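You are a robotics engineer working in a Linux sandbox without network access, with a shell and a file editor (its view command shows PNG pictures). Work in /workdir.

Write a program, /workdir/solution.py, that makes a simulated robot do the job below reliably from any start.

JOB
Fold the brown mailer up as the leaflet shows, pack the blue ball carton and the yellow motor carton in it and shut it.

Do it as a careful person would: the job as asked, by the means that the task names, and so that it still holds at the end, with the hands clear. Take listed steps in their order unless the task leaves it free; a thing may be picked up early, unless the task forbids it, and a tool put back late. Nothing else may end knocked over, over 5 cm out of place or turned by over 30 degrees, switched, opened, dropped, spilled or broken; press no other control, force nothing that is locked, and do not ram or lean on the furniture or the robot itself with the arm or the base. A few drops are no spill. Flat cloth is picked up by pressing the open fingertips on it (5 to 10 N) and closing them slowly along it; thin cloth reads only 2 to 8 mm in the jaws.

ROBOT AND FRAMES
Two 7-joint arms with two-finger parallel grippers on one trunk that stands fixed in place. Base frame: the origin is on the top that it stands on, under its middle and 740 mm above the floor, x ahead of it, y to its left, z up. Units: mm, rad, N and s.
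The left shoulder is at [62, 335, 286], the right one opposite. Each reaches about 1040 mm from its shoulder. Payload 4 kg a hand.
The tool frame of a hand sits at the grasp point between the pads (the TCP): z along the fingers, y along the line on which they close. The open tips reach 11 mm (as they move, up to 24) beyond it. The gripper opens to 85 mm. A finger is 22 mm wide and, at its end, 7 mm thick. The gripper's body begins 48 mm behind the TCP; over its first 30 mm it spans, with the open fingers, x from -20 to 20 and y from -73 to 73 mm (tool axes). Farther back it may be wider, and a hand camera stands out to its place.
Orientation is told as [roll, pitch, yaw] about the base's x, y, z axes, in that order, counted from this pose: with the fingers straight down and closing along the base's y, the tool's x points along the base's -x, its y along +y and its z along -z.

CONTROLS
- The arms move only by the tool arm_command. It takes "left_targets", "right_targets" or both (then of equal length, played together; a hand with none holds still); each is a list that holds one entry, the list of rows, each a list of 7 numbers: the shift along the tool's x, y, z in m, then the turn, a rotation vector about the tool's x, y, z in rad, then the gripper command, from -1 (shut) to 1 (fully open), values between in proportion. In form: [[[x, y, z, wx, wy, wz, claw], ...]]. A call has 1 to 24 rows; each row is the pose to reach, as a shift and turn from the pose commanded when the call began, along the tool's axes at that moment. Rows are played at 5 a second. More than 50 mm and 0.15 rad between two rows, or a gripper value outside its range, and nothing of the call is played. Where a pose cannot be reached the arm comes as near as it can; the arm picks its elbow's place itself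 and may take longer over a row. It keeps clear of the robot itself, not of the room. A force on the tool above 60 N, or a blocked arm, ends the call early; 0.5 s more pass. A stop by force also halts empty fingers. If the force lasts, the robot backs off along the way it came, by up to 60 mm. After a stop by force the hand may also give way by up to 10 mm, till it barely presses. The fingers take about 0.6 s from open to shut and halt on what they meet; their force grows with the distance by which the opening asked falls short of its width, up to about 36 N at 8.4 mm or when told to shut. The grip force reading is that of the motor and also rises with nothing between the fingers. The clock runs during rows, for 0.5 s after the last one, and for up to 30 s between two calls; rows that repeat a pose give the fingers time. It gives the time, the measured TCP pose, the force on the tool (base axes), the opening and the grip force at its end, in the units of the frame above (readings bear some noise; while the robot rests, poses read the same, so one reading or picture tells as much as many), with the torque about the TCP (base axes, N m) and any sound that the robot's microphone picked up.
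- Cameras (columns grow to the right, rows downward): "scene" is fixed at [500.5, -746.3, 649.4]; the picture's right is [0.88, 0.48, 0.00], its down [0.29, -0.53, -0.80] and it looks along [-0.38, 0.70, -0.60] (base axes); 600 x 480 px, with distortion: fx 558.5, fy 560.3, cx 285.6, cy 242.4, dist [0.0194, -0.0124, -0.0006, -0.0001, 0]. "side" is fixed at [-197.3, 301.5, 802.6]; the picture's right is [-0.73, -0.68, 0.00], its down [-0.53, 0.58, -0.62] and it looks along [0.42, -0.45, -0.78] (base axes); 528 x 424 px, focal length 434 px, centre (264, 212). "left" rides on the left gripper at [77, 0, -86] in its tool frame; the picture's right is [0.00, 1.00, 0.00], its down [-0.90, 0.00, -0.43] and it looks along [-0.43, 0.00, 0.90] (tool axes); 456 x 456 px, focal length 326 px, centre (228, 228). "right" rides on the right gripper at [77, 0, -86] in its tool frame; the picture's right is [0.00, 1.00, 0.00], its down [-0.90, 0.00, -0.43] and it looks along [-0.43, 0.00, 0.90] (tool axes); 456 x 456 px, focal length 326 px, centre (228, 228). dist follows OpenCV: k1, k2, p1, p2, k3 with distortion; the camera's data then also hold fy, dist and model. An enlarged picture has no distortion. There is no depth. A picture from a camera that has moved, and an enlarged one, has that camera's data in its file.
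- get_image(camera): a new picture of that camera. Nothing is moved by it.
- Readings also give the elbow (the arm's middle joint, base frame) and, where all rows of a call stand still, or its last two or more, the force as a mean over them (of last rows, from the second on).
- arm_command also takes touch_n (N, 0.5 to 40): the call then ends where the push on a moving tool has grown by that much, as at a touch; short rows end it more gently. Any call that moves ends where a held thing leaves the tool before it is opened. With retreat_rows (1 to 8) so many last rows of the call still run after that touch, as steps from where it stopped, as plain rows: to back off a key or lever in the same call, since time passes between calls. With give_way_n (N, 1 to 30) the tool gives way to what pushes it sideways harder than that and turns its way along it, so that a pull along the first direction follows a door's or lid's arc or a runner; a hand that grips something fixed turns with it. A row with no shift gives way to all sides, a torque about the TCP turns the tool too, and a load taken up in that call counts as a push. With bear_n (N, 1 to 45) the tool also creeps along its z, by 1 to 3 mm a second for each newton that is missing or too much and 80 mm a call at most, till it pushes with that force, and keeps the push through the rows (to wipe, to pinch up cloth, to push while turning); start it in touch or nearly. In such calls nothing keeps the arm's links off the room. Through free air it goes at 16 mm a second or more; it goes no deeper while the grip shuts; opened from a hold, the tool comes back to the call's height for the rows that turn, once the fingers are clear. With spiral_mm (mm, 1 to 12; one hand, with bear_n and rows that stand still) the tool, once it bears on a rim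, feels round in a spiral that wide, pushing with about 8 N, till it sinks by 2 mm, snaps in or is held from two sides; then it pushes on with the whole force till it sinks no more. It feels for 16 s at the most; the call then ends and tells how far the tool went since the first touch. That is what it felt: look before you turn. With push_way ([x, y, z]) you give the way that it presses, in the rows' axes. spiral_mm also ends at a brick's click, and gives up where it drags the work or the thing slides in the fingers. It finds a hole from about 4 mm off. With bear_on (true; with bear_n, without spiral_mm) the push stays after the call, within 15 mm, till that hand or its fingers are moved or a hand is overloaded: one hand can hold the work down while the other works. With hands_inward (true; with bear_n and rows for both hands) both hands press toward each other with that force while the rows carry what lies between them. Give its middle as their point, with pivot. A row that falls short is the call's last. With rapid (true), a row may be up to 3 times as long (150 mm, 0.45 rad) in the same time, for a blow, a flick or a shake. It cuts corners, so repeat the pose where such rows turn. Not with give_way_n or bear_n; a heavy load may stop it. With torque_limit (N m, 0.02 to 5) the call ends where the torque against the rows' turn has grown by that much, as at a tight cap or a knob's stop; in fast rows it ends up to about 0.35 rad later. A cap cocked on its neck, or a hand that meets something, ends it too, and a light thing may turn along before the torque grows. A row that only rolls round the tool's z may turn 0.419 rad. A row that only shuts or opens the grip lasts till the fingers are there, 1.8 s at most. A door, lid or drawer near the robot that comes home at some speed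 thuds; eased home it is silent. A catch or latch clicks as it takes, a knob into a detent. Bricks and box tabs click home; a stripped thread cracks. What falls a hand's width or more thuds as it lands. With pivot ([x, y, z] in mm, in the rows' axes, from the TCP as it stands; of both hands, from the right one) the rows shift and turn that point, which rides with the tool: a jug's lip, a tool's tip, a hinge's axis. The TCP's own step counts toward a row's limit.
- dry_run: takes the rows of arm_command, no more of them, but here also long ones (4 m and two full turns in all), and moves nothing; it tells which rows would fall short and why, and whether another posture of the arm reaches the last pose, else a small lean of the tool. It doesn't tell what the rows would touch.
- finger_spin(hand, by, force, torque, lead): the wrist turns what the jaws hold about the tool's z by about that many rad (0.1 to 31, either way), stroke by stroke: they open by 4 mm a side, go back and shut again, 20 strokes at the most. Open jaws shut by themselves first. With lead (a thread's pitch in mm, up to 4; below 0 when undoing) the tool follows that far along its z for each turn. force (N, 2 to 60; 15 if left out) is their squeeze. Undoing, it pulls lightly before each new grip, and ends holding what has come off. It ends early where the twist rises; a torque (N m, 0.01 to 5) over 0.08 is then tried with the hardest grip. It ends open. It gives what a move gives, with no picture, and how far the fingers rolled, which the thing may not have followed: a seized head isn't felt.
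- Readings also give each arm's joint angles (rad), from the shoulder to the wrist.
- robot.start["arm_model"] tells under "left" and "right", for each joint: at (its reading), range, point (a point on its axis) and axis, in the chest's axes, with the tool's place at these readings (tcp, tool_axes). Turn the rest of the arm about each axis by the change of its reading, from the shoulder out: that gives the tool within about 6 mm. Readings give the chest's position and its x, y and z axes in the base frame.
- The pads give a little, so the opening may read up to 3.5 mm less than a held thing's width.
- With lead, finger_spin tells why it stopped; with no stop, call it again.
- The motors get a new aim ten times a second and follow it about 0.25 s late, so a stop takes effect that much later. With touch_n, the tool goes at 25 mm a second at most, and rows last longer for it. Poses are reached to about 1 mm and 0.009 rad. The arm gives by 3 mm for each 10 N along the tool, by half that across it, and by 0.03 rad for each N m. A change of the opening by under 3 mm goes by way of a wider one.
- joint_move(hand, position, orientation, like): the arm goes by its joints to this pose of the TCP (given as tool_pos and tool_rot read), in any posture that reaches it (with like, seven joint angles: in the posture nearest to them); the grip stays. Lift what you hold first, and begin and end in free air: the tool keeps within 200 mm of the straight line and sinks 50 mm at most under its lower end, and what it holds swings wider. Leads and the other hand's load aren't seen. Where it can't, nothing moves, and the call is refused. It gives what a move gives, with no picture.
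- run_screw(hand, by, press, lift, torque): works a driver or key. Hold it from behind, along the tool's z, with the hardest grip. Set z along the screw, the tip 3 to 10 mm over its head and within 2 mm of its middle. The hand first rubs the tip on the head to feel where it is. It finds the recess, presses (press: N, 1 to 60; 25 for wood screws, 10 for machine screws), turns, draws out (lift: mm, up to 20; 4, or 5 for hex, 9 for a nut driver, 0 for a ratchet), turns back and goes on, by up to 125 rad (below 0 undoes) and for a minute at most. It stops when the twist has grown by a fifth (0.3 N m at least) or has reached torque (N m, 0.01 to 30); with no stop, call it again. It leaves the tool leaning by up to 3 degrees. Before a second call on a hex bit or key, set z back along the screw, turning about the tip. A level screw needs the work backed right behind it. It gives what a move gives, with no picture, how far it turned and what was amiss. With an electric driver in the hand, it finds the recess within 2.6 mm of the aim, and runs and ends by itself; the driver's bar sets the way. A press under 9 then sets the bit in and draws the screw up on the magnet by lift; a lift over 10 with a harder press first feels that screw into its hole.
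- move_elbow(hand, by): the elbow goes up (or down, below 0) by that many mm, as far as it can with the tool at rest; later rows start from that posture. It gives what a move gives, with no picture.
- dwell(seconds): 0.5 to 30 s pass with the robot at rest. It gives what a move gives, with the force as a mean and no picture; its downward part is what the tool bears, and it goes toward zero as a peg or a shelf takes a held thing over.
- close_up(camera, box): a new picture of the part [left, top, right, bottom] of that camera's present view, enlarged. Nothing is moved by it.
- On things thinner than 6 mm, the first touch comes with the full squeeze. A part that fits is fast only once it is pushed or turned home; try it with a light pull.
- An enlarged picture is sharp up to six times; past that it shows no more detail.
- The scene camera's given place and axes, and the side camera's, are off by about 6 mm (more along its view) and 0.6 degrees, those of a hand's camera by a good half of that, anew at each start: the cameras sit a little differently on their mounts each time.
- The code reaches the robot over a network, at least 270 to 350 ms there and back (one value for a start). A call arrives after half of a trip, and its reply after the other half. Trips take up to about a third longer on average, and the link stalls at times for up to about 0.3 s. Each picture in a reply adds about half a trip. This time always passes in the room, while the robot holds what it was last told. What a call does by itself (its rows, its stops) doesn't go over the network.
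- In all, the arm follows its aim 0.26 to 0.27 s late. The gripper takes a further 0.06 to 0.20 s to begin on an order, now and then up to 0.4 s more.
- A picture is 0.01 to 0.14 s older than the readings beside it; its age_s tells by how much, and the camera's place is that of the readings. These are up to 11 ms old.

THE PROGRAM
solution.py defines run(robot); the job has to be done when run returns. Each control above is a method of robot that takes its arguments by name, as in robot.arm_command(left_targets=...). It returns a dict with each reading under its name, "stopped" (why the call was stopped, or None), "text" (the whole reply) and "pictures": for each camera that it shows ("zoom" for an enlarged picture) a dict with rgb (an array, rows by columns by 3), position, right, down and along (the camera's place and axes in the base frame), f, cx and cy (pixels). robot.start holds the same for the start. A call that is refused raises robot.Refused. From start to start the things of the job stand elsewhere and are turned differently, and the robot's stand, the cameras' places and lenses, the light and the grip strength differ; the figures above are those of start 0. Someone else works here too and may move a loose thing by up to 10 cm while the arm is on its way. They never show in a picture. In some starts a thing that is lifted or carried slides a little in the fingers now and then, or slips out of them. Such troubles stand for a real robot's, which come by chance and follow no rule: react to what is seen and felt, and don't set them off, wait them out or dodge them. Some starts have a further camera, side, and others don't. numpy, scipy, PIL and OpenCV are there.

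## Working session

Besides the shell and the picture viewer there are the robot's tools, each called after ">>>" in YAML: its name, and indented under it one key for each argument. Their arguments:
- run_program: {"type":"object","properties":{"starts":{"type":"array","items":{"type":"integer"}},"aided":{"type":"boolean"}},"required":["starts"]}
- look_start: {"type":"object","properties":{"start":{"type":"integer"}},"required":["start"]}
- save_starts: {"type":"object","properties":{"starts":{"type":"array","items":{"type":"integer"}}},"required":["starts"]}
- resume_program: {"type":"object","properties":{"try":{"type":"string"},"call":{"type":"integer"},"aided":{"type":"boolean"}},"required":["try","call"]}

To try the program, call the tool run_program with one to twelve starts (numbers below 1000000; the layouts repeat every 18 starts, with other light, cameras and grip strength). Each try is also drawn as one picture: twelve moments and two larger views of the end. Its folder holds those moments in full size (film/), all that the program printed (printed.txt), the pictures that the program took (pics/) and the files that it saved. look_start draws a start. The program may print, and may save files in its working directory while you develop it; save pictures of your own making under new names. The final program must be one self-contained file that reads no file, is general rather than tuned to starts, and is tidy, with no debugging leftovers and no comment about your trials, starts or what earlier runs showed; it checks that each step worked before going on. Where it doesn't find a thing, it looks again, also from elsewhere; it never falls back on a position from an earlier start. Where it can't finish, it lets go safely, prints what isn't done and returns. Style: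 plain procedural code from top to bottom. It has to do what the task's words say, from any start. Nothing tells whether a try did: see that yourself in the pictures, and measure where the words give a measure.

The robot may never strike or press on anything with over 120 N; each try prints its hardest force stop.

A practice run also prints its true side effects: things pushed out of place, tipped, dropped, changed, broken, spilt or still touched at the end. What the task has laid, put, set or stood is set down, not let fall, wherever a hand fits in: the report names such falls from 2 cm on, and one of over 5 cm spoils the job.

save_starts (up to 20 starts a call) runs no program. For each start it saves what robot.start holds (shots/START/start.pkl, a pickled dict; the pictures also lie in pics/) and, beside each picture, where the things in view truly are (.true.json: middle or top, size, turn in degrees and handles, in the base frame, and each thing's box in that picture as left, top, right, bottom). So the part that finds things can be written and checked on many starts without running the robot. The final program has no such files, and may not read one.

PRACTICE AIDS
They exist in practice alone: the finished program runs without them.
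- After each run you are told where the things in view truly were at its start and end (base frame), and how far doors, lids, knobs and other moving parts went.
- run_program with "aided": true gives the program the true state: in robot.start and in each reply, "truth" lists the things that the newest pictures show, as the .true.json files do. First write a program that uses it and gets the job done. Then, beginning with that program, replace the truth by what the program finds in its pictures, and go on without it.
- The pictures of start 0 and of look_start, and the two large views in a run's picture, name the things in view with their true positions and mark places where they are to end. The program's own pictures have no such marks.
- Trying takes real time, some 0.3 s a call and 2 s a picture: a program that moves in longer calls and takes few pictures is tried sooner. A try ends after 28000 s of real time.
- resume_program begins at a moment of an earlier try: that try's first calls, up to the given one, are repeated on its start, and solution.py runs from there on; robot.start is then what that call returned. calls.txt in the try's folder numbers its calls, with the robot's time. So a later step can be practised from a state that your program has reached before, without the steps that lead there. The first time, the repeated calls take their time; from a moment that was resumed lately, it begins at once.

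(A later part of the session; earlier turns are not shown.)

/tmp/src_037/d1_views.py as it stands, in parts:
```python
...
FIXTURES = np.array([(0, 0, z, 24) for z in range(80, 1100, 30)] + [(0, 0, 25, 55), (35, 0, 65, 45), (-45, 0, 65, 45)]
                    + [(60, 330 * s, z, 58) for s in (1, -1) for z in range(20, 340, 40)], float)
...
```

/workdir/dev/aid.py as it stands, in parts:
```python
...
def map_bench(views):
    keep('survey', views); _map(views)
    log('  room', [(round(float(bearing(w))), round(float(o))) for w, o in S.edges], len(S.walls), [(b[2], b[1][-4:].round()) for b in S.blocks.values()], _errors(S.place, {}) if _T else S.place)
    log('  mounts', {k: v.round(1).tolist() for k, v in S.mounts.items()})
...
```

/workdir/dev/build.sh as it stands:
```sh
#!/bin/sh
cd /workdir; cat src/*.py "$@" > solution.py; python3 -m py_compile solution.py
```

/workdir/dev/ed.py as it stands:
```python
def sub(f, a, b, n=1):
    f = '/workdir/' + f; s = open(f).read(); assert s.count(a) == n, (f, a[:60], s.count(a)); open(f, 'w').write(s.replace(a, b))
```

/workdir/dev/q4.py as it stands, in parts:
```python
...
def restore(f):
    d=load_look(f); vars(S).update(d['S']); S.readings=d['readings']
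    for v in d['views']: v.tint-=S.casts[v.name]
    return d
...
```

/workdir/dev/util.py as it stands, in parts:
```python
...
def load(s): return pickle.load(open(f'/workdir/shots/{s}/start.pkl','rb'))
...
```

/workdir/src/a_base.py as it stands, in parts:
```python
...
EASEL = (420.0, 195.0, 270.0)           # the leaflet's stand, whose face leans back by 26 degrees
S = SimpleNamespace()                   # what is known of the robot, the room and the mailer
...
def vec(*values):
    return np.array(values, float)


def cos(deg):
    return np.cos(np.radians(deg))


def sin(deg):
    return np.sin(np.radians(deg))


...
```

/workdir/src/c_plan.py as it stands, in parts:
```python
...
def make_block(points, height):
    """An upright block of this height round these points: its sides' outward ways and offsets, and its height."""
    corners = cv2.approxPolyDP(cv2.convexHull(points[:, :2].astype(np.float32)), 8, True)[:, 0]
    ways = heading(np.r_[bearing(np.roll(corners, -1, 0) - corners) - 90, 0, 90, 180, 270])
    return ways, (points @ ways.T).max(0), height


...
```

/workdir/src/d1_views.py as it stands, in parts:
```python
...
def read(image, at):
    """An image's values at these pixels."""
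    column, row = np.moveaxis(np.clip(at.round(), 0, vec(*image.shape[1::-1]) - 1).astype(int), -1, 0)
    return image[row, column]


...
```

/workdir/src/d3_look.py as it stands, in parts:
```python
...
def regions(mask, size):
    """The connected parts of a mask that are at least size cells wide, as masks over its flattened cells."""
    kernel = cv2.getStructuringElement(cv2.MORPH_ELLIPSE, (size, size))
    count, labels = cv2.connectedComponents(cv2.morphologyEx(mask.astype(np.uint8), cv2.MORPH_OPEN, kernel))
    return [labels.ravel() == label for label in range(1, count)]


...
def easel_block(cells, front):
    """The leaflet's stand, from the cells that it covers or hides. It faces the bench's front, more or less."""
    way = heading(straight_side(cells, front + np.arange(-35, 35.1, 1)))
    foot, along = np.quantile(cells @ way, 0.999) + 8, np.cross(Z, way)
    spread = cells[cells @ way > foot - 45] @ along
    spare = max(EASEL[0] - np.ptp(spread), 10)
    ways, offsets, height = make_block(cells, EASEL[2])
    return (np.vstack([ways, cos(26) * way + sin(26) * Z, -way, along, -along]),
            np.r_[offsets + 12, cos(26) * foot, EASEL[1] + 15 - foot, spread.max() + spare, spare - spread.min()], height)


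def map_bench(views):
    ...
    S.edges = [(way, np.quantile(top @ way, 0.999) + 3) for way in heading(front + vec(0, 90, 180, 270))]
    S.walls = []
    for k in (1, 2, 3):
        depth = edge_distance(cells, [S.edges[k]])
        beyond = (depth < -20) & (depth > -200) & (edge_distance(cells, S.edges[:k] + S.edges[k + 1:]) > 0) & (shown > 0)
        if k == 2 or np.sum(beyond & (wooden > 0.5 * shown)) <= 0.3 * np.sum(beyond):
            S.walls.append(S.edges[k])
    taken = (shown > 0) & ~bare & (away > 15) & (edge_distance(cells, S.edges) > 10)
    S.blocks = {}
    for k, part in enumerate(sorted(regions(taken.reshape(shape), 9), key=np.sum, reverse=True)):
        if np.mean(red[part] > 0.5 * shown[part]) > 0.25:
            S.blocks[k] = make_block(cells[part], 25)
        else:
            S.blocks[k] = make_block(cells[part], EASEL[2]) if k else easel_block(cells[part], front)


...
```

```bash
cd /workdir; cat src/g_pack.py src/h_run.py; cat dev/aid.py dev/t3.py dev/fake.py dev/q11.py dev/q4.py dev/vl.py /tmp/q9.py
```

```text
# ---------------------------------------------------------------- the cartons

LEANS = ((12, 1), (26, 1), (26, -1))    # tilts and camera sides with which a hand stays clear of the open lid
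CARRY = 90.0


def carton_grip(name, tilt, camera, lift=0.0):
    """A grip across a carton, in its own frame, with the wrist leaning along its length."""
    _, wide, high = CARTONS[name]
    point = vec(-10 * sin(tilt), 0, TRAY_FLOOR + lift + high - 12.5 + 11 * sin(tilt))
    p, R, _ = tips(point, lean(tilt, U, camera * U), wide)
    return p, R, wide - 10


def in_mailer(place):
    """A carton's middle in the mailer's frame."""
    return unplaced((place * vec(1, 1, 0), np.eye(3), 0))[0]


def is_packed(name):
    """Looks for a carton and tells whether it lies in the mailer."""
    spot = in_mailer(find_carton(name))
    if (np.abs(spot[:2]) < (72, 40)).all():
        S.packed[name] = spot
    return name in S.packed


def berth(name):
    """The place for a carton in the mailer's frame: the yellow one goes beside the blue one, or else on it."""
    if name == 'blue':
        return vec(-26, 4, -90)
    u = S.packed['blue'][0]
    return vec(next(spot for spot in (u + 56, u - 56, u) if abs(spot) < 45 or spot == u), 4, -90)


def picks(name, place, leans):
    """The ways to pick a carton up at a place, the easiest first."""
    found = []
    for hand, (tilt, camera), flip in product(HANDS, leans, (0, 180)):
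        path = [above(carton_grip(name, tilt, camera)), carton_grip(name, tilt, camera, 50)]
        (margin,), (swivel,), (balls,) = ease_at(hand, path, [place + flip * Z], swivels=(0, -20, 20, -45, 45, -70, 70))
        found.append(SimpleNamespace(hand=hand, lean=(tilt, camera), place=place + flip * Z, margin=margin,
                                     swivel=swivel, balls=balls))
    return sorted(found, key=lambda pick: -pick.margin)


def check_carton(name, hand):
    if abs(width(hand) - CARTONS[name][1] + 1.5) > 5:
        raise Failed(f'the {name} carton is not in the fingers')


def pick_up(name, pick):
    """Looks at a carton once more from just above it, grips it and lifts it."""
    hand, grip, wide = pick.hand, carton_grip(name, *pick.lean), CARTONS[name][1]
    park(OTHER[hand], pick.balls)
    travel(hand, placed(opened(shifted(grip, 130 * Z), wide + 20), pick.place), pick.swivel)
    found = fit([take_view(hand)], name, pick.place, {}, {}, (12, 8, 5, 4))
    if found.share < 0.3 or apart(found.place, pick.place) > 25:
        raise Failed(f'the {name} carton has been moved')
    pick.place = found.place
    low = placed(grip, pick.place)
    glide(hand, [opened(shifted(low, 30 * Z), wide + 20)], step=25)
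    if glide(hand, [opened(low, wide + 20)], step=4, touch_n=6) and measured(hand)[0][2] > low[0][2] + 5:
        raise Failed(f'the fingers came down on something beside the {name} carton')
    glide(hand, [opened(S.aim[hand], wide + 4)] + [opened(S.aim[hand], grip[2])] * 3)
    check_carton(name, hand)
    S.carrier = hand
    glide(hand, [shifted(low, 10 * Z), shifted(low, CARRY * Z)], step=15)
    check_carton(name, hand)


def carry(name, pick, start, goal):
    """Carries a carton low over the bench and round the lid, or high over everything if there is no such way."""
    def over_bench(places):
        return edge_distance(places * vec(1, 1, 0), S.edges) - 15

    hand, grip = pick.hand, carton_grip(name, *pick.lean, CARRY)
    points = spots(mailer_points(S.folds), S.place)
    S.blocks['lid'] = make_block(points[points[:, 2] > 70], 225)
    chart = explore(start, 30, over_bench, {(hand, name): [grip]}, (hand, name), swivels=(0, -25, 25, -50, 50))
    del S.blocks['lid']
    reached = chart.places[np.isfinite(chart.cost[1])]
    end = reached[np.argmin(apart(reached, goal))]
    places = np.vstack([start] + [leg[1][1:-1] for leg in legs_to(chart, end, (hand, name))] + [goal])
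    _, swivels, balls = ease_at(hand, [grip], places, swivels=(0, -25, 25, -50, 50))
    park(OTHER[hand], balls[:, 0])
    if apart(end, goal) < 70:
        glide(hand, [placed(grip, place) for place in places[1:]], step=35, turn=0.14)
    else:
        travel(hand, placed(grip, goal), swivels[-1])
    check_carton(name, hand)


def set_down(name, pick, place, most):
    """Lowers a carton until it rests, and lets go unless that is more than most mm above the bench."""
    hand, low = pick.hand, placed(carton_grip(name, *pick.lean), place)
    glide(hand, [shifted(low, (CARRY - 10) * Z)], step=15)
    if not glide(hand, [shifted(low, -10 * Z)], step=4, touch_n=5) or measured(hand)[0][2] > low[0][2] + most:
        glide(hand, [shifted(low, CARRY * Z)], step=15)
        raise Failed(f'the {name} carton did not come to rest where it should')
    rest = opened(S.aim[hand], CARTONS[name][1] + 7)
    S.carrier, S.cartons[name] = None, place
    glide(hand, [rest] * 3)
    glide(hand, [shifted(rest, 20 * Z), shifted(rest, 160 * Z)], step=20)


def move_carton(name, pick, goal):
    """Takes a carton to the place that goal() tells. If that fails with the carton in hand, it is taken back."""
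    pick_up(name, pick)
    try:
        carry(name, pick, pick.place, goal())
        look(quick=True)
        set_down(name, pick, goal(), 25)
    except Failed:
        if S.carrier and width(pick.hand) > CARTONS[name][1] - 7:
            p, R, _ = S.aim[pick.hand]
            carry(name, pick, vec(p[0], p[1], bearing(R[:, 0] * pick.lean[1])), pick.place)
            set_down(name, pick, pick.place, 60)
        raise


def pack(name):
    """Puts a carton in the open mailer and checks that it lies there."""
    def goal():
        return spots(berth(name)[None] * vec(1, 1, 0), S.place)[0] + (S.place[2] + berth(name)[2]) * Z

    let_go()
    if is_packed(name):
        return
    options = picks(name, S.cartons[name], LEANS)
    options = [pick for pick in options if pick.margin > max(min(options[0].margin - 10, 15), -15)]
    if not options:
        raise Failed(f'no hand reaches the {name} carton')
    plan = arrange([way_of(workers=(pick.hand,), work={k: [placed(carton_grip(name, *pick.lean), berth(name))]})
                    for k, pick in enumerate(options)])
    let_go()
    move_carton(name, options[plan.key['work']], goal)
    if not is_packed(name):
        raise Failed(f'the {name} carton is not in the mailer')


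# ---------------------------------------------------------------- the job

def back_off():
    """Lets go and takes both hands up, each first back along its fingers, the holding one last."""
    for hand in sorted(HANDS, key=lambda hand: hand == S.holder):
        S.aim[hand] = p, R, opening = measured(hand)
        if p[2] < CLEAR - 30:
            try:
                if width(hand) > max(opening, 0) + 0.8:
                    set_grip(hand, width(hand) + 16)
                glide(hand, [shifted(S.aim[hand], -50 * R[:, 2])], step=12)
                rise(hand)
            except (Failed, S.robot.Refused) as trouble:
                print(f'The {hand} hand could not back off: {trouble}')
    S.holder = S.grip = S.carrier = None
    try:
        stand_clear()
    except (Failed, S.robot.Refused) as trouble:
        print(f'The hands could not stand clear: {trouble}')


def persist(step, *arguments):
    """Does a step. After a failure it lets go, looks again and starts anew, elsewhere if an arm was blocked."""
    S.shunned = []
    for attempts_left in range(4, -1, -1):
        try:
            if attempts_left < 4 and step is not survey:
                look([name for name in fold_leeway() if name[0] != 'inner' and (name not in ('lid', 'flap') or step is shut_lid)])
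            return step(*arguments)
        except (Failed, S.robot.Refused) as trouble:
            if isinstance(trouble, Blocked):
                S.shunned.append(S.place)
            back_off()
            if not attempts_left:
                raise Failed(trouble)
            print(f'Trying again, since {trouble}.')


def begin(robot):
    S.robot, S.readings, S.clicks = robot, dict(robot.start), 0
    S.holder = S.grip = S.carrier = None
    S.place, S.folds, S.locked, S.cartons, S.packed = vec(250, 0, 90), dict(FLAT), [], {}, {}
    S.blocks, S.walls = {}, [(Z, 5000.0)]
    S.aim = {hand: (None, None, min(width(hand), 85.0)) for hand in HANDS}
    S.aim = {hand: measured(hand) for hand in HANDS}
    S.mounts = {name: np.zeros(len(MOUNT_LEEWAY)) for name in robot.start['pictures']}
    S.casts = {name: np.zeros(2, np.float32) for name in S.mounts}
    for name, picture in robot.start['pictures'].items():
        balance([view_of(name, picture)])


JOB = (('finding the blank', survey), ('raising the front wall', raise_front), ('raising the back wall', raise_back),
       ('folding in the first two ears', fold_ears), ('folding in the other two ears', fold_ears),
       ('locking the first side wall', roll_side), ('locking the other side wall', roll_side),
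       ('packing the blue carton', pack, 'blue'), ('packing the yellow carton', pack, 'yellow'),
       ('folding the first wing', fold_wing), ('folding the other wing', fold_wing), ('shutting the lid', shut_lid))


def run(robot):
    begin(robot)
    for done, (_, step, *arguments) in enumerate(JOB):
        try:
            persist(step, *arguments)
        except Failed as trouble:
            print(f'Stopped, since {trouble}. Not done: ' + ', '.join(entry[0] for entry in JOB[done:]) + '.')
            return
    back_off()
    print('The mailer is folded, packed and shut.')


# ================================================================ development overlay
import pickle, time, sys, traceback
np.set_printoptions(suppress=True, precision=1, linewidth=220)
_log = open('log.txt', 'w'); _T = {}; _N = [0, time.time(), 0]; _call = call
def log(*a): print(*a, file=_log, flush=True)
_NAMES = {'front wall': 'front', 'back wall': 'back', 'lid': 'lid', 'tuck flap': 'flap'}
for _w, _s in (('right', 1), ('left', -1)):
    for _a, _b in (('front ear',) * 2, ('back ear',) * 2, ('outer wall', 'outer'), ('wall top', 'top'), ('inner wall', 'inner'), ('lid wing', 'wing')):
        _NAMES[f'{_w} {_a}'] = (_b, _s)
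def _note(r):
    for t in r.get('truth') or []: _T[t['name'].replace('brown mailer ', '')] = t
def _short(k): return k if isinstance(k, str) else '+-'[k[1] < 0] + ''.join(w[0] for w in k[0].split())
def true_folds(): return {k: _T[n]['now'] for n, k in _NAMES.items() if n in _T}
def true_place():
    t = _T.get('brown mailer'); return None if t is None else vec(*t['centre'][:2], t['yaw'])
def state():
    if 'brown mailer' not in _T: return ''
    t = _T['brown mailer']
    return ' '.join(f'{_short(k)}={a:.0f}' for k, a in true_folds().items() if abs(a) >= 2) + f' @{t["centre"][0]:.0f},{t["centre"][1]:.0f},{t["yaw"]:.0f}' + (f' tilt{t["tilt"]}' if t['tilt'] else '')
def call(control, **kw):
    try: r = _call(control, **kw)
    except S.robot.Refused as e:
        _N[0] += 1; log(f'#{_N[0]} REFUSED {control} {kw.get("hand")} {str(e)[:300]}'); raise
    _N[0] += 1; _note(r)
    h = kw.get('hand') or ('left' if 'left_targets' in kw else 'right' if 'right_targets' in kw else None)
    who = [f.name for f in traceback.extract_stack()[-7:-1] if f.name not in ('glide', 'work', '<module>', 'run', 'persist', '_persist')]
    line = f'#{_N[0]} {time.time()-_N[1]:.0f}/{S.readings["time_s"]:.0f} {control[:5]} {">".join(who[-3:])}'
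    if h and hasattr(S, 'place'):
        p, R, _ = unplaced(measured(h)); M = frames(S.place)[1]
        line += f' {h[0]} tip{(p + R[:, 2] * tip_length(width(h))).round().astype(int)} F{M.T @ S.readings[h + "_contact_force"]} w{width(h)} q{np.array(S.readings[h + "_joint angles"])}'
    extra = [l[:260] for l in r['text'].split('\n') if l and not l.startswith(('left_', 'right_', 'time_s', 'chest', 'left joints', 'right joints', 'stopped in'))]
    if control not in ('get_image', 'close_up'): log(line, state(), (r.get('stopped') or '')[:90], extra or '')
    return r
def keep(tag, views, **more):
    _N[2] += 1
    views = [{**vars(v), 'rgb': cv2.imencode('.png', v.rgb)[1]} for v in views]
    views = [{k: x for k, x in v.items() if k in ('name', 'rgb', 'eye', 'R', 'focal', 'centre', 'dist', 'balls')} for v in views]
    pickle.dump(dict(tag=tag, views=views, truth=dict(_T), true_folds=true_folds(), true_place=true_place(), n=_N[0],
                     readings={k: v for k, v in S.readings.items() if k not in ('pictures', 'truth', 'text')},
                     S={k: v for k, v in vars(S).items() if k not in ('robot', 'readings', 'views', 'room')}, **more), open(f'look{_N[2]:03}.pkl', 'wb'))
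_choose = choose
def choose(ways, places, effort):
    t = time.time(); plans = p = _choose(ways, places, effort)
    log(f'  choose {len(places)} {time.time()-t:.1f}s', p.place, 'side', p.side, f'margin {p.margin:.0f} score {p.score:.0f}', p.hand, p.key, {k: float(v) for k, v in p.swivel.items()})
    return plans
def report(tag): print(f'#{_N[0]} t{S.readings["time_s"]:.0f} {tag}', end='; '); log('==', tag, f'rt={time.time()-_N[1]:.0f}', state())
_begin, _persist, _match, _look, _map, _find, _search, _back_off = begin, persist, match_mailer, look, map_bench, find_carton, search, back_off
CHEAT = True
def begin(robot): _note(robot.start); _begin(robot)
def persist(step, *a):
    try: _persist(step, *a)
    except Failed: raise
    except Exception:
        log(traceback.format_exc()); raise
    report(step.__name__)
    pickle.dump({k: v for k, v in vars(S).items() if k not in ('robot', 'readings')}, open(f'state{_N[0]:03}.pkl', 'wb'))
def back_off():
    log('!! back_off', repr(sys.exc_info()[1])); _back_off()
def _errors(place, folds):
    tf = true_folds(); bad = {_short(k): f'{folds.get(k, 0):.0f}/{a:.0f}' for k, a in tf.items() if abs(folds.get(k, 0) - a) > 6}
    return wrap(place - true_place()), bad
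def match_mailer(views, unsure):
    t = time.time(); keep(traceback.extract_stack()[-4].name, views, unsure=list(unsure)); r = _match(views, unsure)
    log(f'  look{_N[2]:03} {[v.name[:2] for v in views]} {r.good}/{r.count} doubt {r.doubt:.1f} {time.time()-t:.1f}s', *(_errors(r.place, r.folds) if _T else ()))
    return r
def look(unsure=(), quick=False):
    try: _look(unsure, quick)
    except Failed:
        if not (_T and CHEAT): raise
        log('  MISS failed'); print('MISS', end='; '); S.place = true_place(); S.folds.update(true_folds())
    if _T and CHEAT:
        e, _ = _errors(S.place, S.folds); tf = true_folds()
        if apart(e, 0 * e) > 7 or any(abs(S.folds.get(k, 0) - tf.get(k, 0)) > 20 for k in unsure if k in tf):
            log('  MISS', e); print('MISS', end='; '); S.place = true_place(); S.folds.update(tf)
def map_bench(views):
    keep('survey', views); _map(views)
    log('  room', [(round(float(bearing(w))), round(float(o))) for w, o in S.edges], len(S.walls), [(b[2], b[1][-4:].round()) for b in S.blocks.values()], _errors(S.place, {}) if _T else S.place)
    log('  mounts', {k: v.round(1).tolist() for k, v in S.mounts.items()})
_CN = {'blue': 'blue ball carton', 'yellow': 'yellow motor carton'}
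def search(views, kind):
    r = _search(views, kind)
    if kind in _CN and len(views) < 12: keep('carton', views, kind=kind)
    t = _T.get(_CN.get(kind, 'brown mailer'))
    log(f'  search {kind} look{_N[2]:03}', len(views), r and f'{r.place} {r.good}/{r.count} doubt {r.doubt:.1f}', t and (t['centre'], t['yaw'], t['tilt']))
    return r
"""Offline dry run of the planning: true places stand in for vision."""
import sys,time,os; sys.path.insert(0,'/workdir/dev')
import fake
os.chdir('/tmp'); exec(open('/workdir/solution.py').read())
import util
def survey():
    S.place=true_place(); S.folds=dict(FLAT); ty=vec(*_T['blue ball carton']['centre'])
    for h in HANDS: pan(h)
    front={4:-45,6:-45,13:-45,11:180,15:180}.get(LAYOUT,0)
    off={0:362,1:380,2:363,3:375,4:330,5:365,6:373,7:355,8:360,9:320,10:405,11:130,12:360,13:350,14:365,15:130,16:420,17:410}[LAYOUT]
    w=heading(front+vec(0,90,180,270)); o=ty@w[1]+260
    S.edges=list(zip(w,[off,o,800-off,1260-o])); S.walls=S.edges[1:3]
    S.cartons={k:vec(*_T[n]['centre'][:2],_T[n]['yaw']) for k,n in _CN.items()}
    S.blocks={0:make_block(spots(grid((-65,65),(-85,85),[0]),(S.cartons['blue']+S.cartons['yellow'])/2),25)}
    if LAYOUT==11: S.blocks[1]=make_block(np.array([(290,150,0),(400,-265,0),(660,-330,0),(660,190,0)],float),270)
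    elif LAYOUT==15: S.blocks[1]=make_block(np.array([(345,90,0),(345,-340,0),(660,-400,0),(660,150,0)],float),270)
    else: S.blocks[1]=make_block(spots(grid((-210,210),(0,250),[0]),vec(*(S.place[:2]+(off-S.place[:2]@w[0,:2]-450)*w[0,:2]),front+90)),270)
def look(unsure=(),quick=False): pass
def find_carton(name): return S.cartons[name]
def fit(views,kind,place,*a): return SimpleNamespace(share=1,place=place)
def check_carton(*a): pass
_lock=lock_side
def lock_side(*a): _lock(*a); return True
_sd=set_down
def set_down(name,pick,place,most): S.carrier,S.cartons[name]=None,place; rise(pick.hand)
_arr=arrange
def arrange(ways):
    a=S.place; p=_arr(ways); print(f'[{p.margin:.0f}'+(f' @{S.place[0]:.0f},{S.place[1]:.0f},{wrap(S.place[2]):.0f}' if a is not S.place else '')+']',end=''); return p
def report(tag): print(tag[:7],end=' ')
JOB=(('s',survey),)+JOB[1:]
for LAYOUT in map(int,sys.argv[1:]):
    _T.clear(); _N[1]=time.time(); print(LAYOUT,end=' '); f=fake.Fake(LAYOUT,globals()); run(f); print('   ',round(f.t),round(time.time()-_N[1]))
"""A kinematic stand-in for the robot, to catch coding errors offline."""
import pickle, numpy as np
from scipy.spatial.transform import Rotation
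class Fake:
    class Refused(Exception): pass
    def __init__(s, n, G):
        s.start = pickle.load(open(f'/workdir/shots/{n}/start.pkl', 'rb')); s.G = G; s.r = dict(s.start); s.t = 0
        import util; s.start['truth'] = list(util.truth(n).values()); s.cmd = {}
    def pose(s, h): return np.array(s.r[h + '_tool_pos'], float), Rotation.from_euler('xyz', s.r[h + '_tool_rot']).as_matrix() @ s.G['DOWN']
    def put(s, h, p, R):
        s.r[h + '_tool_pos'] = list(p); s.r[h + '_tool_rot'] = list(Rotation.from_matrix(R @ s.G['DOWN']).as_euler('xyz'))
        q, e, _ = s.G['posture'](h, np.array(p), R, 0.0); s.r[h + '_elbow'] = list(e); s.r[h + '_joint angles'] = list(q)
    def out(s, dt, stopped=None):
        s.t += dt; s.r.update(time_s=s.t, text='', stopped=stopped); s.r.pop('truth', None); return dict(s.r)
    def joint_move(s, hand, position, orientation, like):
        s.put(hand, position, Rotation.from_euler('xyz', orientation).as_matrix() @ s.G['DOWN']); return s.out(3)
    def arm_command(s, **kw):
        for h in ('left', 'right'):
            if h + '_targets' in kw:
                rows = kw[h + '_targets'][0]; r = np.array(rows[-1]); p, R = s.pose(h)
                s.put(h, p + R @ r[:3] * 1000, R @ Rotation.from_rotvec(r[3:6]).as_matrix()); s.r[h + '_grip_width'] = max(2.8, (r[6] + 1) * 42.5)
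                s.r[h + '_contact_force'] = [0, 0, kw.get('bear_n', 0)]
        return s.out(len(rows) / 5 + 1.2, 'touch' if kw.get('touch_n') == 2 else None)
    def dwell(s, seconds): return s.out(seconds)
    def move_elbow(s, **kw): return s.out(2)
    def get_image(s, camera):
        p = dict(s.start['pictures'][camera])
        if camera in ('left', 'right'):
            q, R = s.pose(camera); C = R @ s.G['EYE_AXES']; p.update(position=q + R @ s.G['EYE'], right=C[:, 0], down=C[:, 1], along=C[:, 2])
        return {**s.out(.5), 'pictures': {camera: p}}
exec(open('/workdir/dev/q4.py').read())
def easel(place):
    ways,offs,h=make_block(spots(np.array([(u,v,0.) for u,v in rectangle(-210,210,-96,96)]),place),270)
    o,M=frames(place); n=-cos(26)*M[:,1]+sin(26)*Z
    return np.vstack([ways,n]),np.r_[offs,(o-96*M[:,1])@n],h
def setup(n):
    d=restore(f'runs/038_start{n}/look001.pkl'); map_bench(d['views']); S.shunned=[]; S.folds=dict(FLAT)
    S.blocks={k:b for k,b in S.blocks.items() if b[2]<100}; S.blocks['l']=easel(tplace(d['truth']['mailer leaflet'])); return d
class Got(Exception): pass
def ways_of(step):
    global arrange
    keep=arrange
    def grab(ways): raise Got(ways)
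    arrange=grab
    try: step()
    except Got as g: return g.args[0]
    finally: arrange=keep
def explain(p):
    w=p.way; pl=p.place[None]
    return f"{p.place} s{p.side} m{p.margin:.0f} sup{support(w.on_bench,pl)[0]+15:.0f} mov{points_room(w.moving,pl)[0]+5:.0f} "+' '.join(f"{k}:{p.hand[k][0]}{p.key[k]}={ease_at(p.hand[k],sample(p.path[k],9),pl)[0][0]:.0f}" for k in p.path)
exec(open('/workdir/dev/vl.py').read())
def restore(f):
    d=load_look(f); vars(S).update(d['S']); S.readings=d['readings']
    for v in d['views']: v.tint-=S.casts[v.name]
    return d
import json
def pic(run, name):
    j=json.load(open(f'runs/{run}/pics/{name}.json')); j['rgb']=cv2.imread(f'runs/{run}/pics/{name}.png')[:,:,::-1].copy()
    v=view_of(name.split('_')[1], j); v.balls=FIXTURES; return v
def topmap(d, k=2.2):
    """Top view: x up, y left."""
    xs=np.arange(800,-400,-k); ys=np.arange(900,-1000,-k); cells=grid(xs,ys,[0]); acc=[]
    for v in d['views']:
        at=pixels(v,cells); ok=framed(v,at)&(((cells-v.eye)@v.R[:,2])>50)
        c=read(v.rgb,at).astype(float); c[~ok]=np.nan; acc.append(c.astype(np.float32))
    import warnings; warnings.simplefilter('ignore')
    im=np.nan_to_num(np.nanmedian(acc,0)).reshape(len(xs),len(ys),3).astype(np.uint8).copy()
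    px=lambda p: (int((900-p[1])/k),int((800-p[0])/k))
    for b in S.blocks.values():
        m=(block_distance(cells,*b)<0).reshape(im.shape[:2]).astype(np.uint8); cv2.drawContours(im,cv2.findContours(m,0,1)[0],-1,(255,0,0),1)
    m=(edge_distance(cells,S.edges)>0).reshape(im.shape[:2]).astype(np.uint8); cv2.drawContours(im,cv2.findContours(m,0,1)[0],-1,(0,255,0),1)
    t=d['truth'].get('mailer leaflet')
    if t: cv2.polylines(im,[np.array([px(p) for p in spots(np.array([(u,v,0.) for u,v in rectangle(-210,210,-96,96)]),tplace(t))])],True,(255,255,0),1)
    for p,r in (((0,0),65),((60,330),55),((60,-330),55)): cv2.circle(im,px(p),int(r/k),(0,0,255),1)
    return im,px
import pickle, cv2, numpy as np, glob, os, sys, time
from types import SimpleNamespace
sys.path.insert(0, '/workdir/dev')
np.set_printoptions(suppress=True, precision=1, linewidth=200)
def tinted(v):
    light = np.log(cv2.GaussianBlur(v.rgb.astype(np.float32), (0, 0), 0.7) + 4); v.tint = light[..., :2] - light[..., 1:]; return v
def load_look(f):
    d = pickle.load(open(f, 'rb')); d['views'] = [tinted(SimpleNamespace(**{**v, 'rgb': cv2.imdecode(v['rgb'], 1)})) for v in d['views']]; return d
def sheet(ims, k=300, n=5, out='/tmp/a.png'):
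    cells = []
    for im in ims:
        if im.ndim == 2: im = cv2.cvtColor(im, cv2.COLOR_GRAY2RGB)
        s = k / max(im.shape[:2]); im = cv2.resize(im, None, fx=s, fy=s, interpolation=cv2.INTER_AREA); c = np.zeros((k, k, 3), np.uint8); c[:im.shape[0], :im.shape[1]] = im[:k, :k]; cells.append(c)
    while len(cells) % n: cells.append(cells[0] * 0)
    cv2.imwrite(out, np.vstack([np.hstack(cells[i:i + n]) for i in range(0, len(cells), n)])[:, :, ::-1])
exec(''.join(open(f).read() for f in sorted(glob.glob('/workdir/src/*.py'))))
def fresh():
    S.mounts = {n: np.zeros(8) for n in ('left', 'right', 'scene', 'side')}; S.casts = {n: np.zeros(2, np.float32) for n in S.mounts}; S.folds = {}; S.holder = None; S.locked = []
def from_start(n):
    import util
    st = util.load(n); fresh(); S.readings = st; S.aim = {h: (0, 0, 85.) for h in HANDS}; S.aim = {h: measured(h) for h in HANDS}
    views = [view_of(k, p) for k, p in st['pictures'].items()]
    for v in views: balance([v])
    return views, util.truth(n)
def tplace(t): return vec(*t['centre'][:2], t['yaw'])
def overlay(view, kind, place, folds, reach=4):
    im = view.rgb.copy(); sol = posed(kind, place, folds)
    for p in pixels(view, outline_in(view, kind, sol)[2]): cv2.circle(im, tuple(p.round().astype(int).tolist()), 1, (255, 0, 0), -1)
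    for p in find_edges(view, kind, sol, reach)[1]: cv2.circle(im, tuple(p.round().astype(int).tolist()), 1, (0, 255, 0), -1)
    return im
exec(open('/workdir/dev/q4.py').read())
ims=[]
for r in sys.argv[1:]:
    d=restore(f'runs/{r}/look001.pkl')
    for v in d['views']: v.balls=np.vstack([FIXTURES,v.balls[53:]])
    map_bench(d['views']); print(r,[(round(float(bearing(w))), round(float(o))) for w, o in S.edges], len(S.walls), [b[2] for b in S.blocks.values()])
    ims.append(topmap(d,3.6)[0])
while len(ims)%3: ims.append(ims[0]*0)
cv2.imwrite('/tmp/a.png',np.vstack([np.hstack(ims[i:i+3]) for i in range(0,len(ims),3)])[:,:,::-1])
```

```bash
cd /workdir; ls runs | tr '\n' ' '; python /tmp/q9.py 036_start1 037_start6 037_start4 038_start11 038_start15 037_start9
```

```text
002_start15 003_start1 004_start1 005_start10 006_start10 007_start0 008_start1 009_start1 010_start1 011_start1 012_start1 013_start1 014_start15 015_start8 016_start8 017_start8 018_start8 019_start8 020_start8 021_start8 022_start8 023_start8 024_start8 025_start8 026_start8 027_start8 028_start8 029_start8 030_start8 031_start8 032_start8 033_start8 034_start0 034_start11 034_start2 034_start6 035_start0 035_start1 035_start2 035_start4 035_start6 035_start9 036_start0 036_start1 036_start16 036_start2 036_start4 036_start6 036_start8 036_start9 037_start0 037_start16 037_start2 037_start3 037_start4 037_start5 037_start6 037_start9 038_start11 038_start15 036_start1 [(0, 367), (90, 542), (180, 435), (-90, 722)] 2 [270.0, 25]
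037_start6 [(-44, 373), (46, 649), (136, 422), (-134, 634)] 2 [270.0, 25, 270.0]
037_start4 [(-45, 369), (45, 739), (135, 435), (-135, 568)] 2 [270.0, 25]
038_start11 [(180, 125), (-90, 783), (0, 687), (90, 477)] 2 [270.0, 25]
038_start15 [(180, 116), (-90, 782), (0, 682), (90, 476)] 2 [270.0, 25]
037_start9 [(0, 317), (90, 785), (180, 473), (-90, 472)] 2 [270.0, 25]
```

View /tmp/a.png

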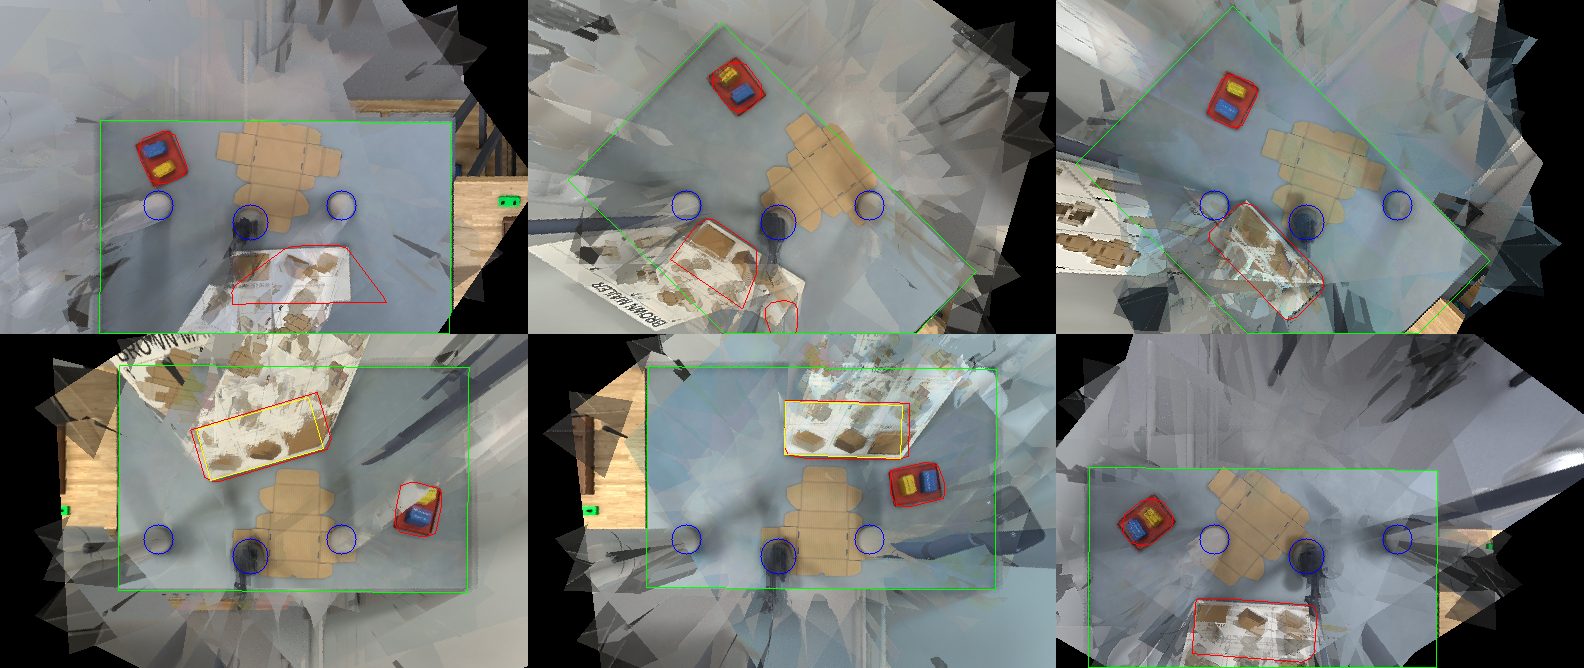

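```bash
cd /workdir; cat > /tmp/p6.py <<'EOF'
import sys; sys.path.insert(0,'/workdir/dev')
from ed import sub
sub('src/d3_look.py', '''    spare = max(EASEL[0] - np.ptp(spread), 10)
    ways, offsets, height = make_block(cells, EASEL[2])
    return (np.vstack([ways, cos(26) * way + sin(26) * Z, -way, along, -along]),
            np.r_[offsets + 12, cos(26) * foot, EASEL[1] + 15 - foot, spread.max() + spare, spare - spread.min()], height)
''', '''    spare = max(EASEL[0] - np.ptp(spread), 10)
    return (np.array([cos(26) * way + sin(26) * Z, -way, along, -along]),
            vec(cos(26) * foot, EASEL[1] + 15 - foot, spread.max() + spare, spare - spread.min()), EASEL[2])
''')
sub('src/d3_look.py', '''    S.blocks = {}
    for k, part in enumerate(sorted(regions(taken.reshape(shape), 9), key=np.sum, reverse=True)):
        if np.mean(red[part] > 0.5 * shown[part]) > 0.25:
            S.blocks[k] = make_block(cells[part], 25)
        else:
            S.blocks[k] = make_block(cells[part], EASEL[2]) if k else easel_block(cells[part], front)
''', '''    S.blocks, stand = {}, np.zeros((0, 3))
    for k, part in enumerate(sorted(regions(taken.reshape(shape), 9), key=np.sum, reverse=True)):
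        if np.mean(red[part] > 0.5 * shown[part]) > 0.25:
            S.blocks[k] = make_block(cells[part], 25)
        elif len(stand) and cKDTree(stand).query(cells[part])[0].min() > 150:
            S.blocks[k] = make_block(cells[part], EASEL[2])
        else:
            stand = np.vstack([stand, cells[part]])
            S.blocks['leaflet'] = easel_block(stand, front)
''')
EOF
cat dev/ed.py; python /tmp/p6.py; python /tmp/q9.py 036_start1 037_start6 037_start4 038_start11 038_start15 037_start9 036_start6 036_start4 037_start0 037_start2 037_start3 037_start16
```

```text
def sub(f, a, b, n=1):
    f = '/workdir/' + f; s = open(f).read(); assert s.count(a) == n, (f, a[:60], s.count(a)); open(f, 'w').write(s.replace(a, b))
036_start1 [(0, 367), (90, 542), (180, 435), (-90, 722)] 2 [270.0, 25]
037_start6 [(-44, 373), (46, 649), (136, 422), (-134, 634)] 2 [270.0, 25]
037_start4 [(-45, 369), (45, 739), (135, 435), (-135, 568)] 2 [270.0, 25]
038_start11 [(180, 125), (-90, 783), (0, 687), (90, 477)] 2 [270.0, 25]
038_start15 [(180, 116), (-90, 782), (0, 682), (90, 476)] 2 [270.0, 25]
037_start9 [(0, 317), (90, 785), (180, 473), (-90, 472)] 2 [270.0, 25]
036_start6 [(-44, 373), (46, 649), (136, 422), (-134, 633)] 2 [270.0, 25]
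036_start4 [(-45, 369), (45, 740), (135, 434), (-135, 570)] 2 [270.0, 25]
037_start0 [(0, 366), (90, 432), (-180, 427), (-90, 825)] 2 [270.0, 25]
037_start2 [(0, 373), (90, 833), (-180, 433), (-90, 423)] 3 [270.0, 25]
037_start3 [(0, 366), (90, 484), (180, 434), (-90, 772)] 3 [270.0, 25]
037_start16 [(0, 415), (90, 493), (180, 384), (-90, 773)] 3 [270.0, 25]
```

View /tmp/a.png

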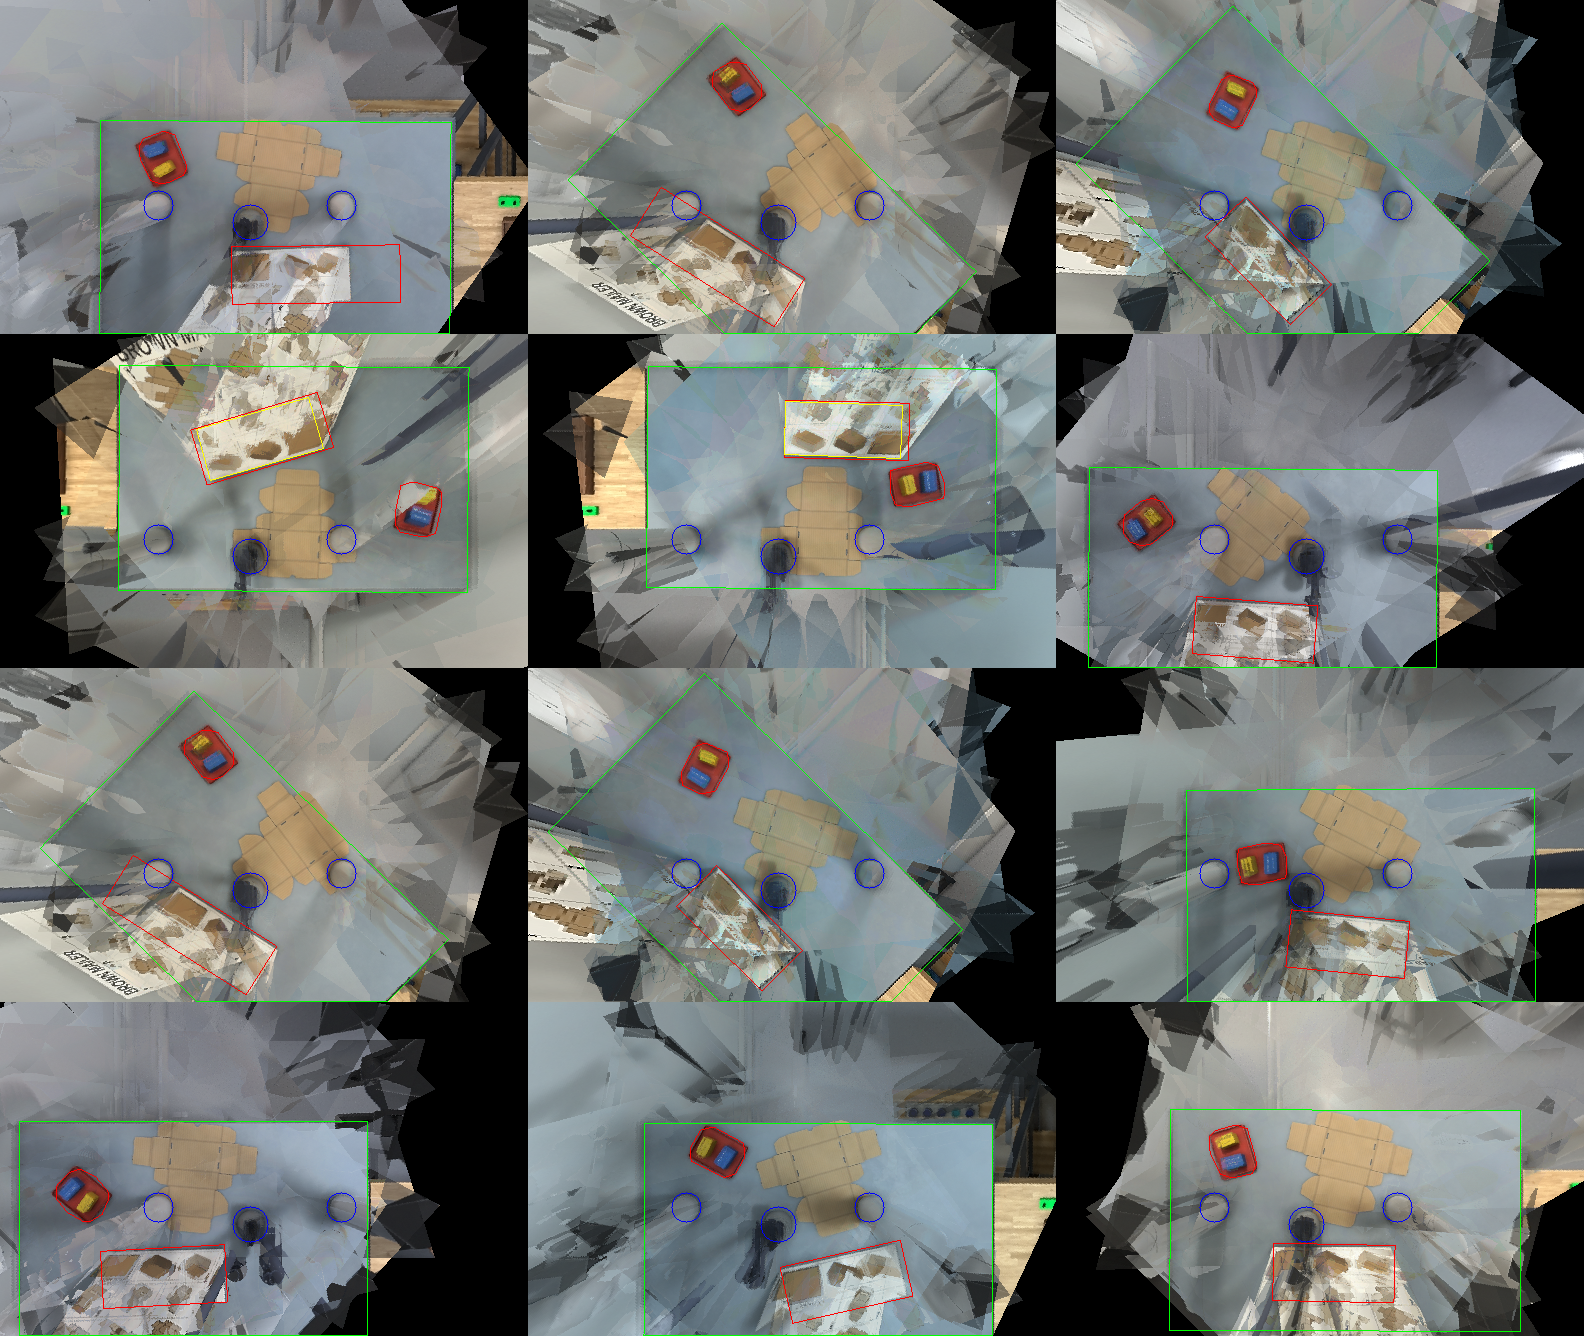

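```bash
cd /workdir; cat > /tmp/mkmaps.py <<'EOF'
exec(open('/workdir/dev/q4.py').read())
out={}
for r in '037_start0 036_start1 037_start2 037_start3 037_start4 037_start5 037_start6 036_start8 037_start9 038_start11 038_start15 037_start16'.split():
    d=restore(f'runs/{r}/look001.pkl')
    for v in d['views']: v.balls=np.vstack([FIXTURES,v.balls[53:]])
    map_bench(d['views']); out[int(r.split('start')[1])]=(S.edges,S.walls,S.blocks)
pickle.dump(out,open('/workdir/dev/maps.pkl','wb'))
EOF
python /tmp/mkmaps.py
python - <<'EOF'
import sys; sys.path.insert(0,'/workdir/dev')
from ed import sub
sub('dev/t3.py','''def look(unsure''','''    maps=pickle.load(open('/workdir/dev/maps.pkl','rb'))
    if LAYOUT in maps: S.edges,S.walls,S.blocks=maps[LAYOUT]
def look(unsure''')
sub('dev/t3.py','''os.chdir('/tmp');''','''os.makedirs('/tmp/t3_'+sys.argv[1],exist_ok=True); os.chdir('/tmp/t3_'+sys.argv[1]);''')
EOF
sh dev/build.sh dev/aid.py; export OMP_NUM_THREADS=1 OPENBLAS_NUM_THREADS=1; (timeout 560 python dev/t3.py 0 11 > /tmp/o1.txt 2>&1 &) ; timeout 560 python dev/t3.py 15 9 > /tmp/o2.txt 2>&1; sleep 5; cat /tmp/o1.txt /tmp/o2.txt
```

```text
15 survey [32 @-59,-208,-92]raise_f [35 @301,134,-11]raise_b [36 @241,134,19]fold_ea [37 @-29,134,-176]fold_ea [45 @301,254,49]roll_si [38 @301,314,64]roll_si [39 @301,314,49]pack [45 @301,284,34]pack [40 @301,254,79]fold_wi [41 @331,314,109]fold_wi [36 @331,254,109]shut_li The mailer is folded, packed and shut.
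    949 39
9 survey [32]raise_f [31 @269,68,-24]raise_b [41 @269,68,21]fold_ea [45 @269,-22,126]fold_ea [37 @209,-172,-174]roll_si [41 @239,-322,96]roll_si [45 @239,-262,126]pack [45]pack [38 @269,-262,96]fold_wi [42 @269,-202,66]fold_wi [36 @209,-82,-69]shut_li The mailer is folded, packed and shut.
    821 20
```

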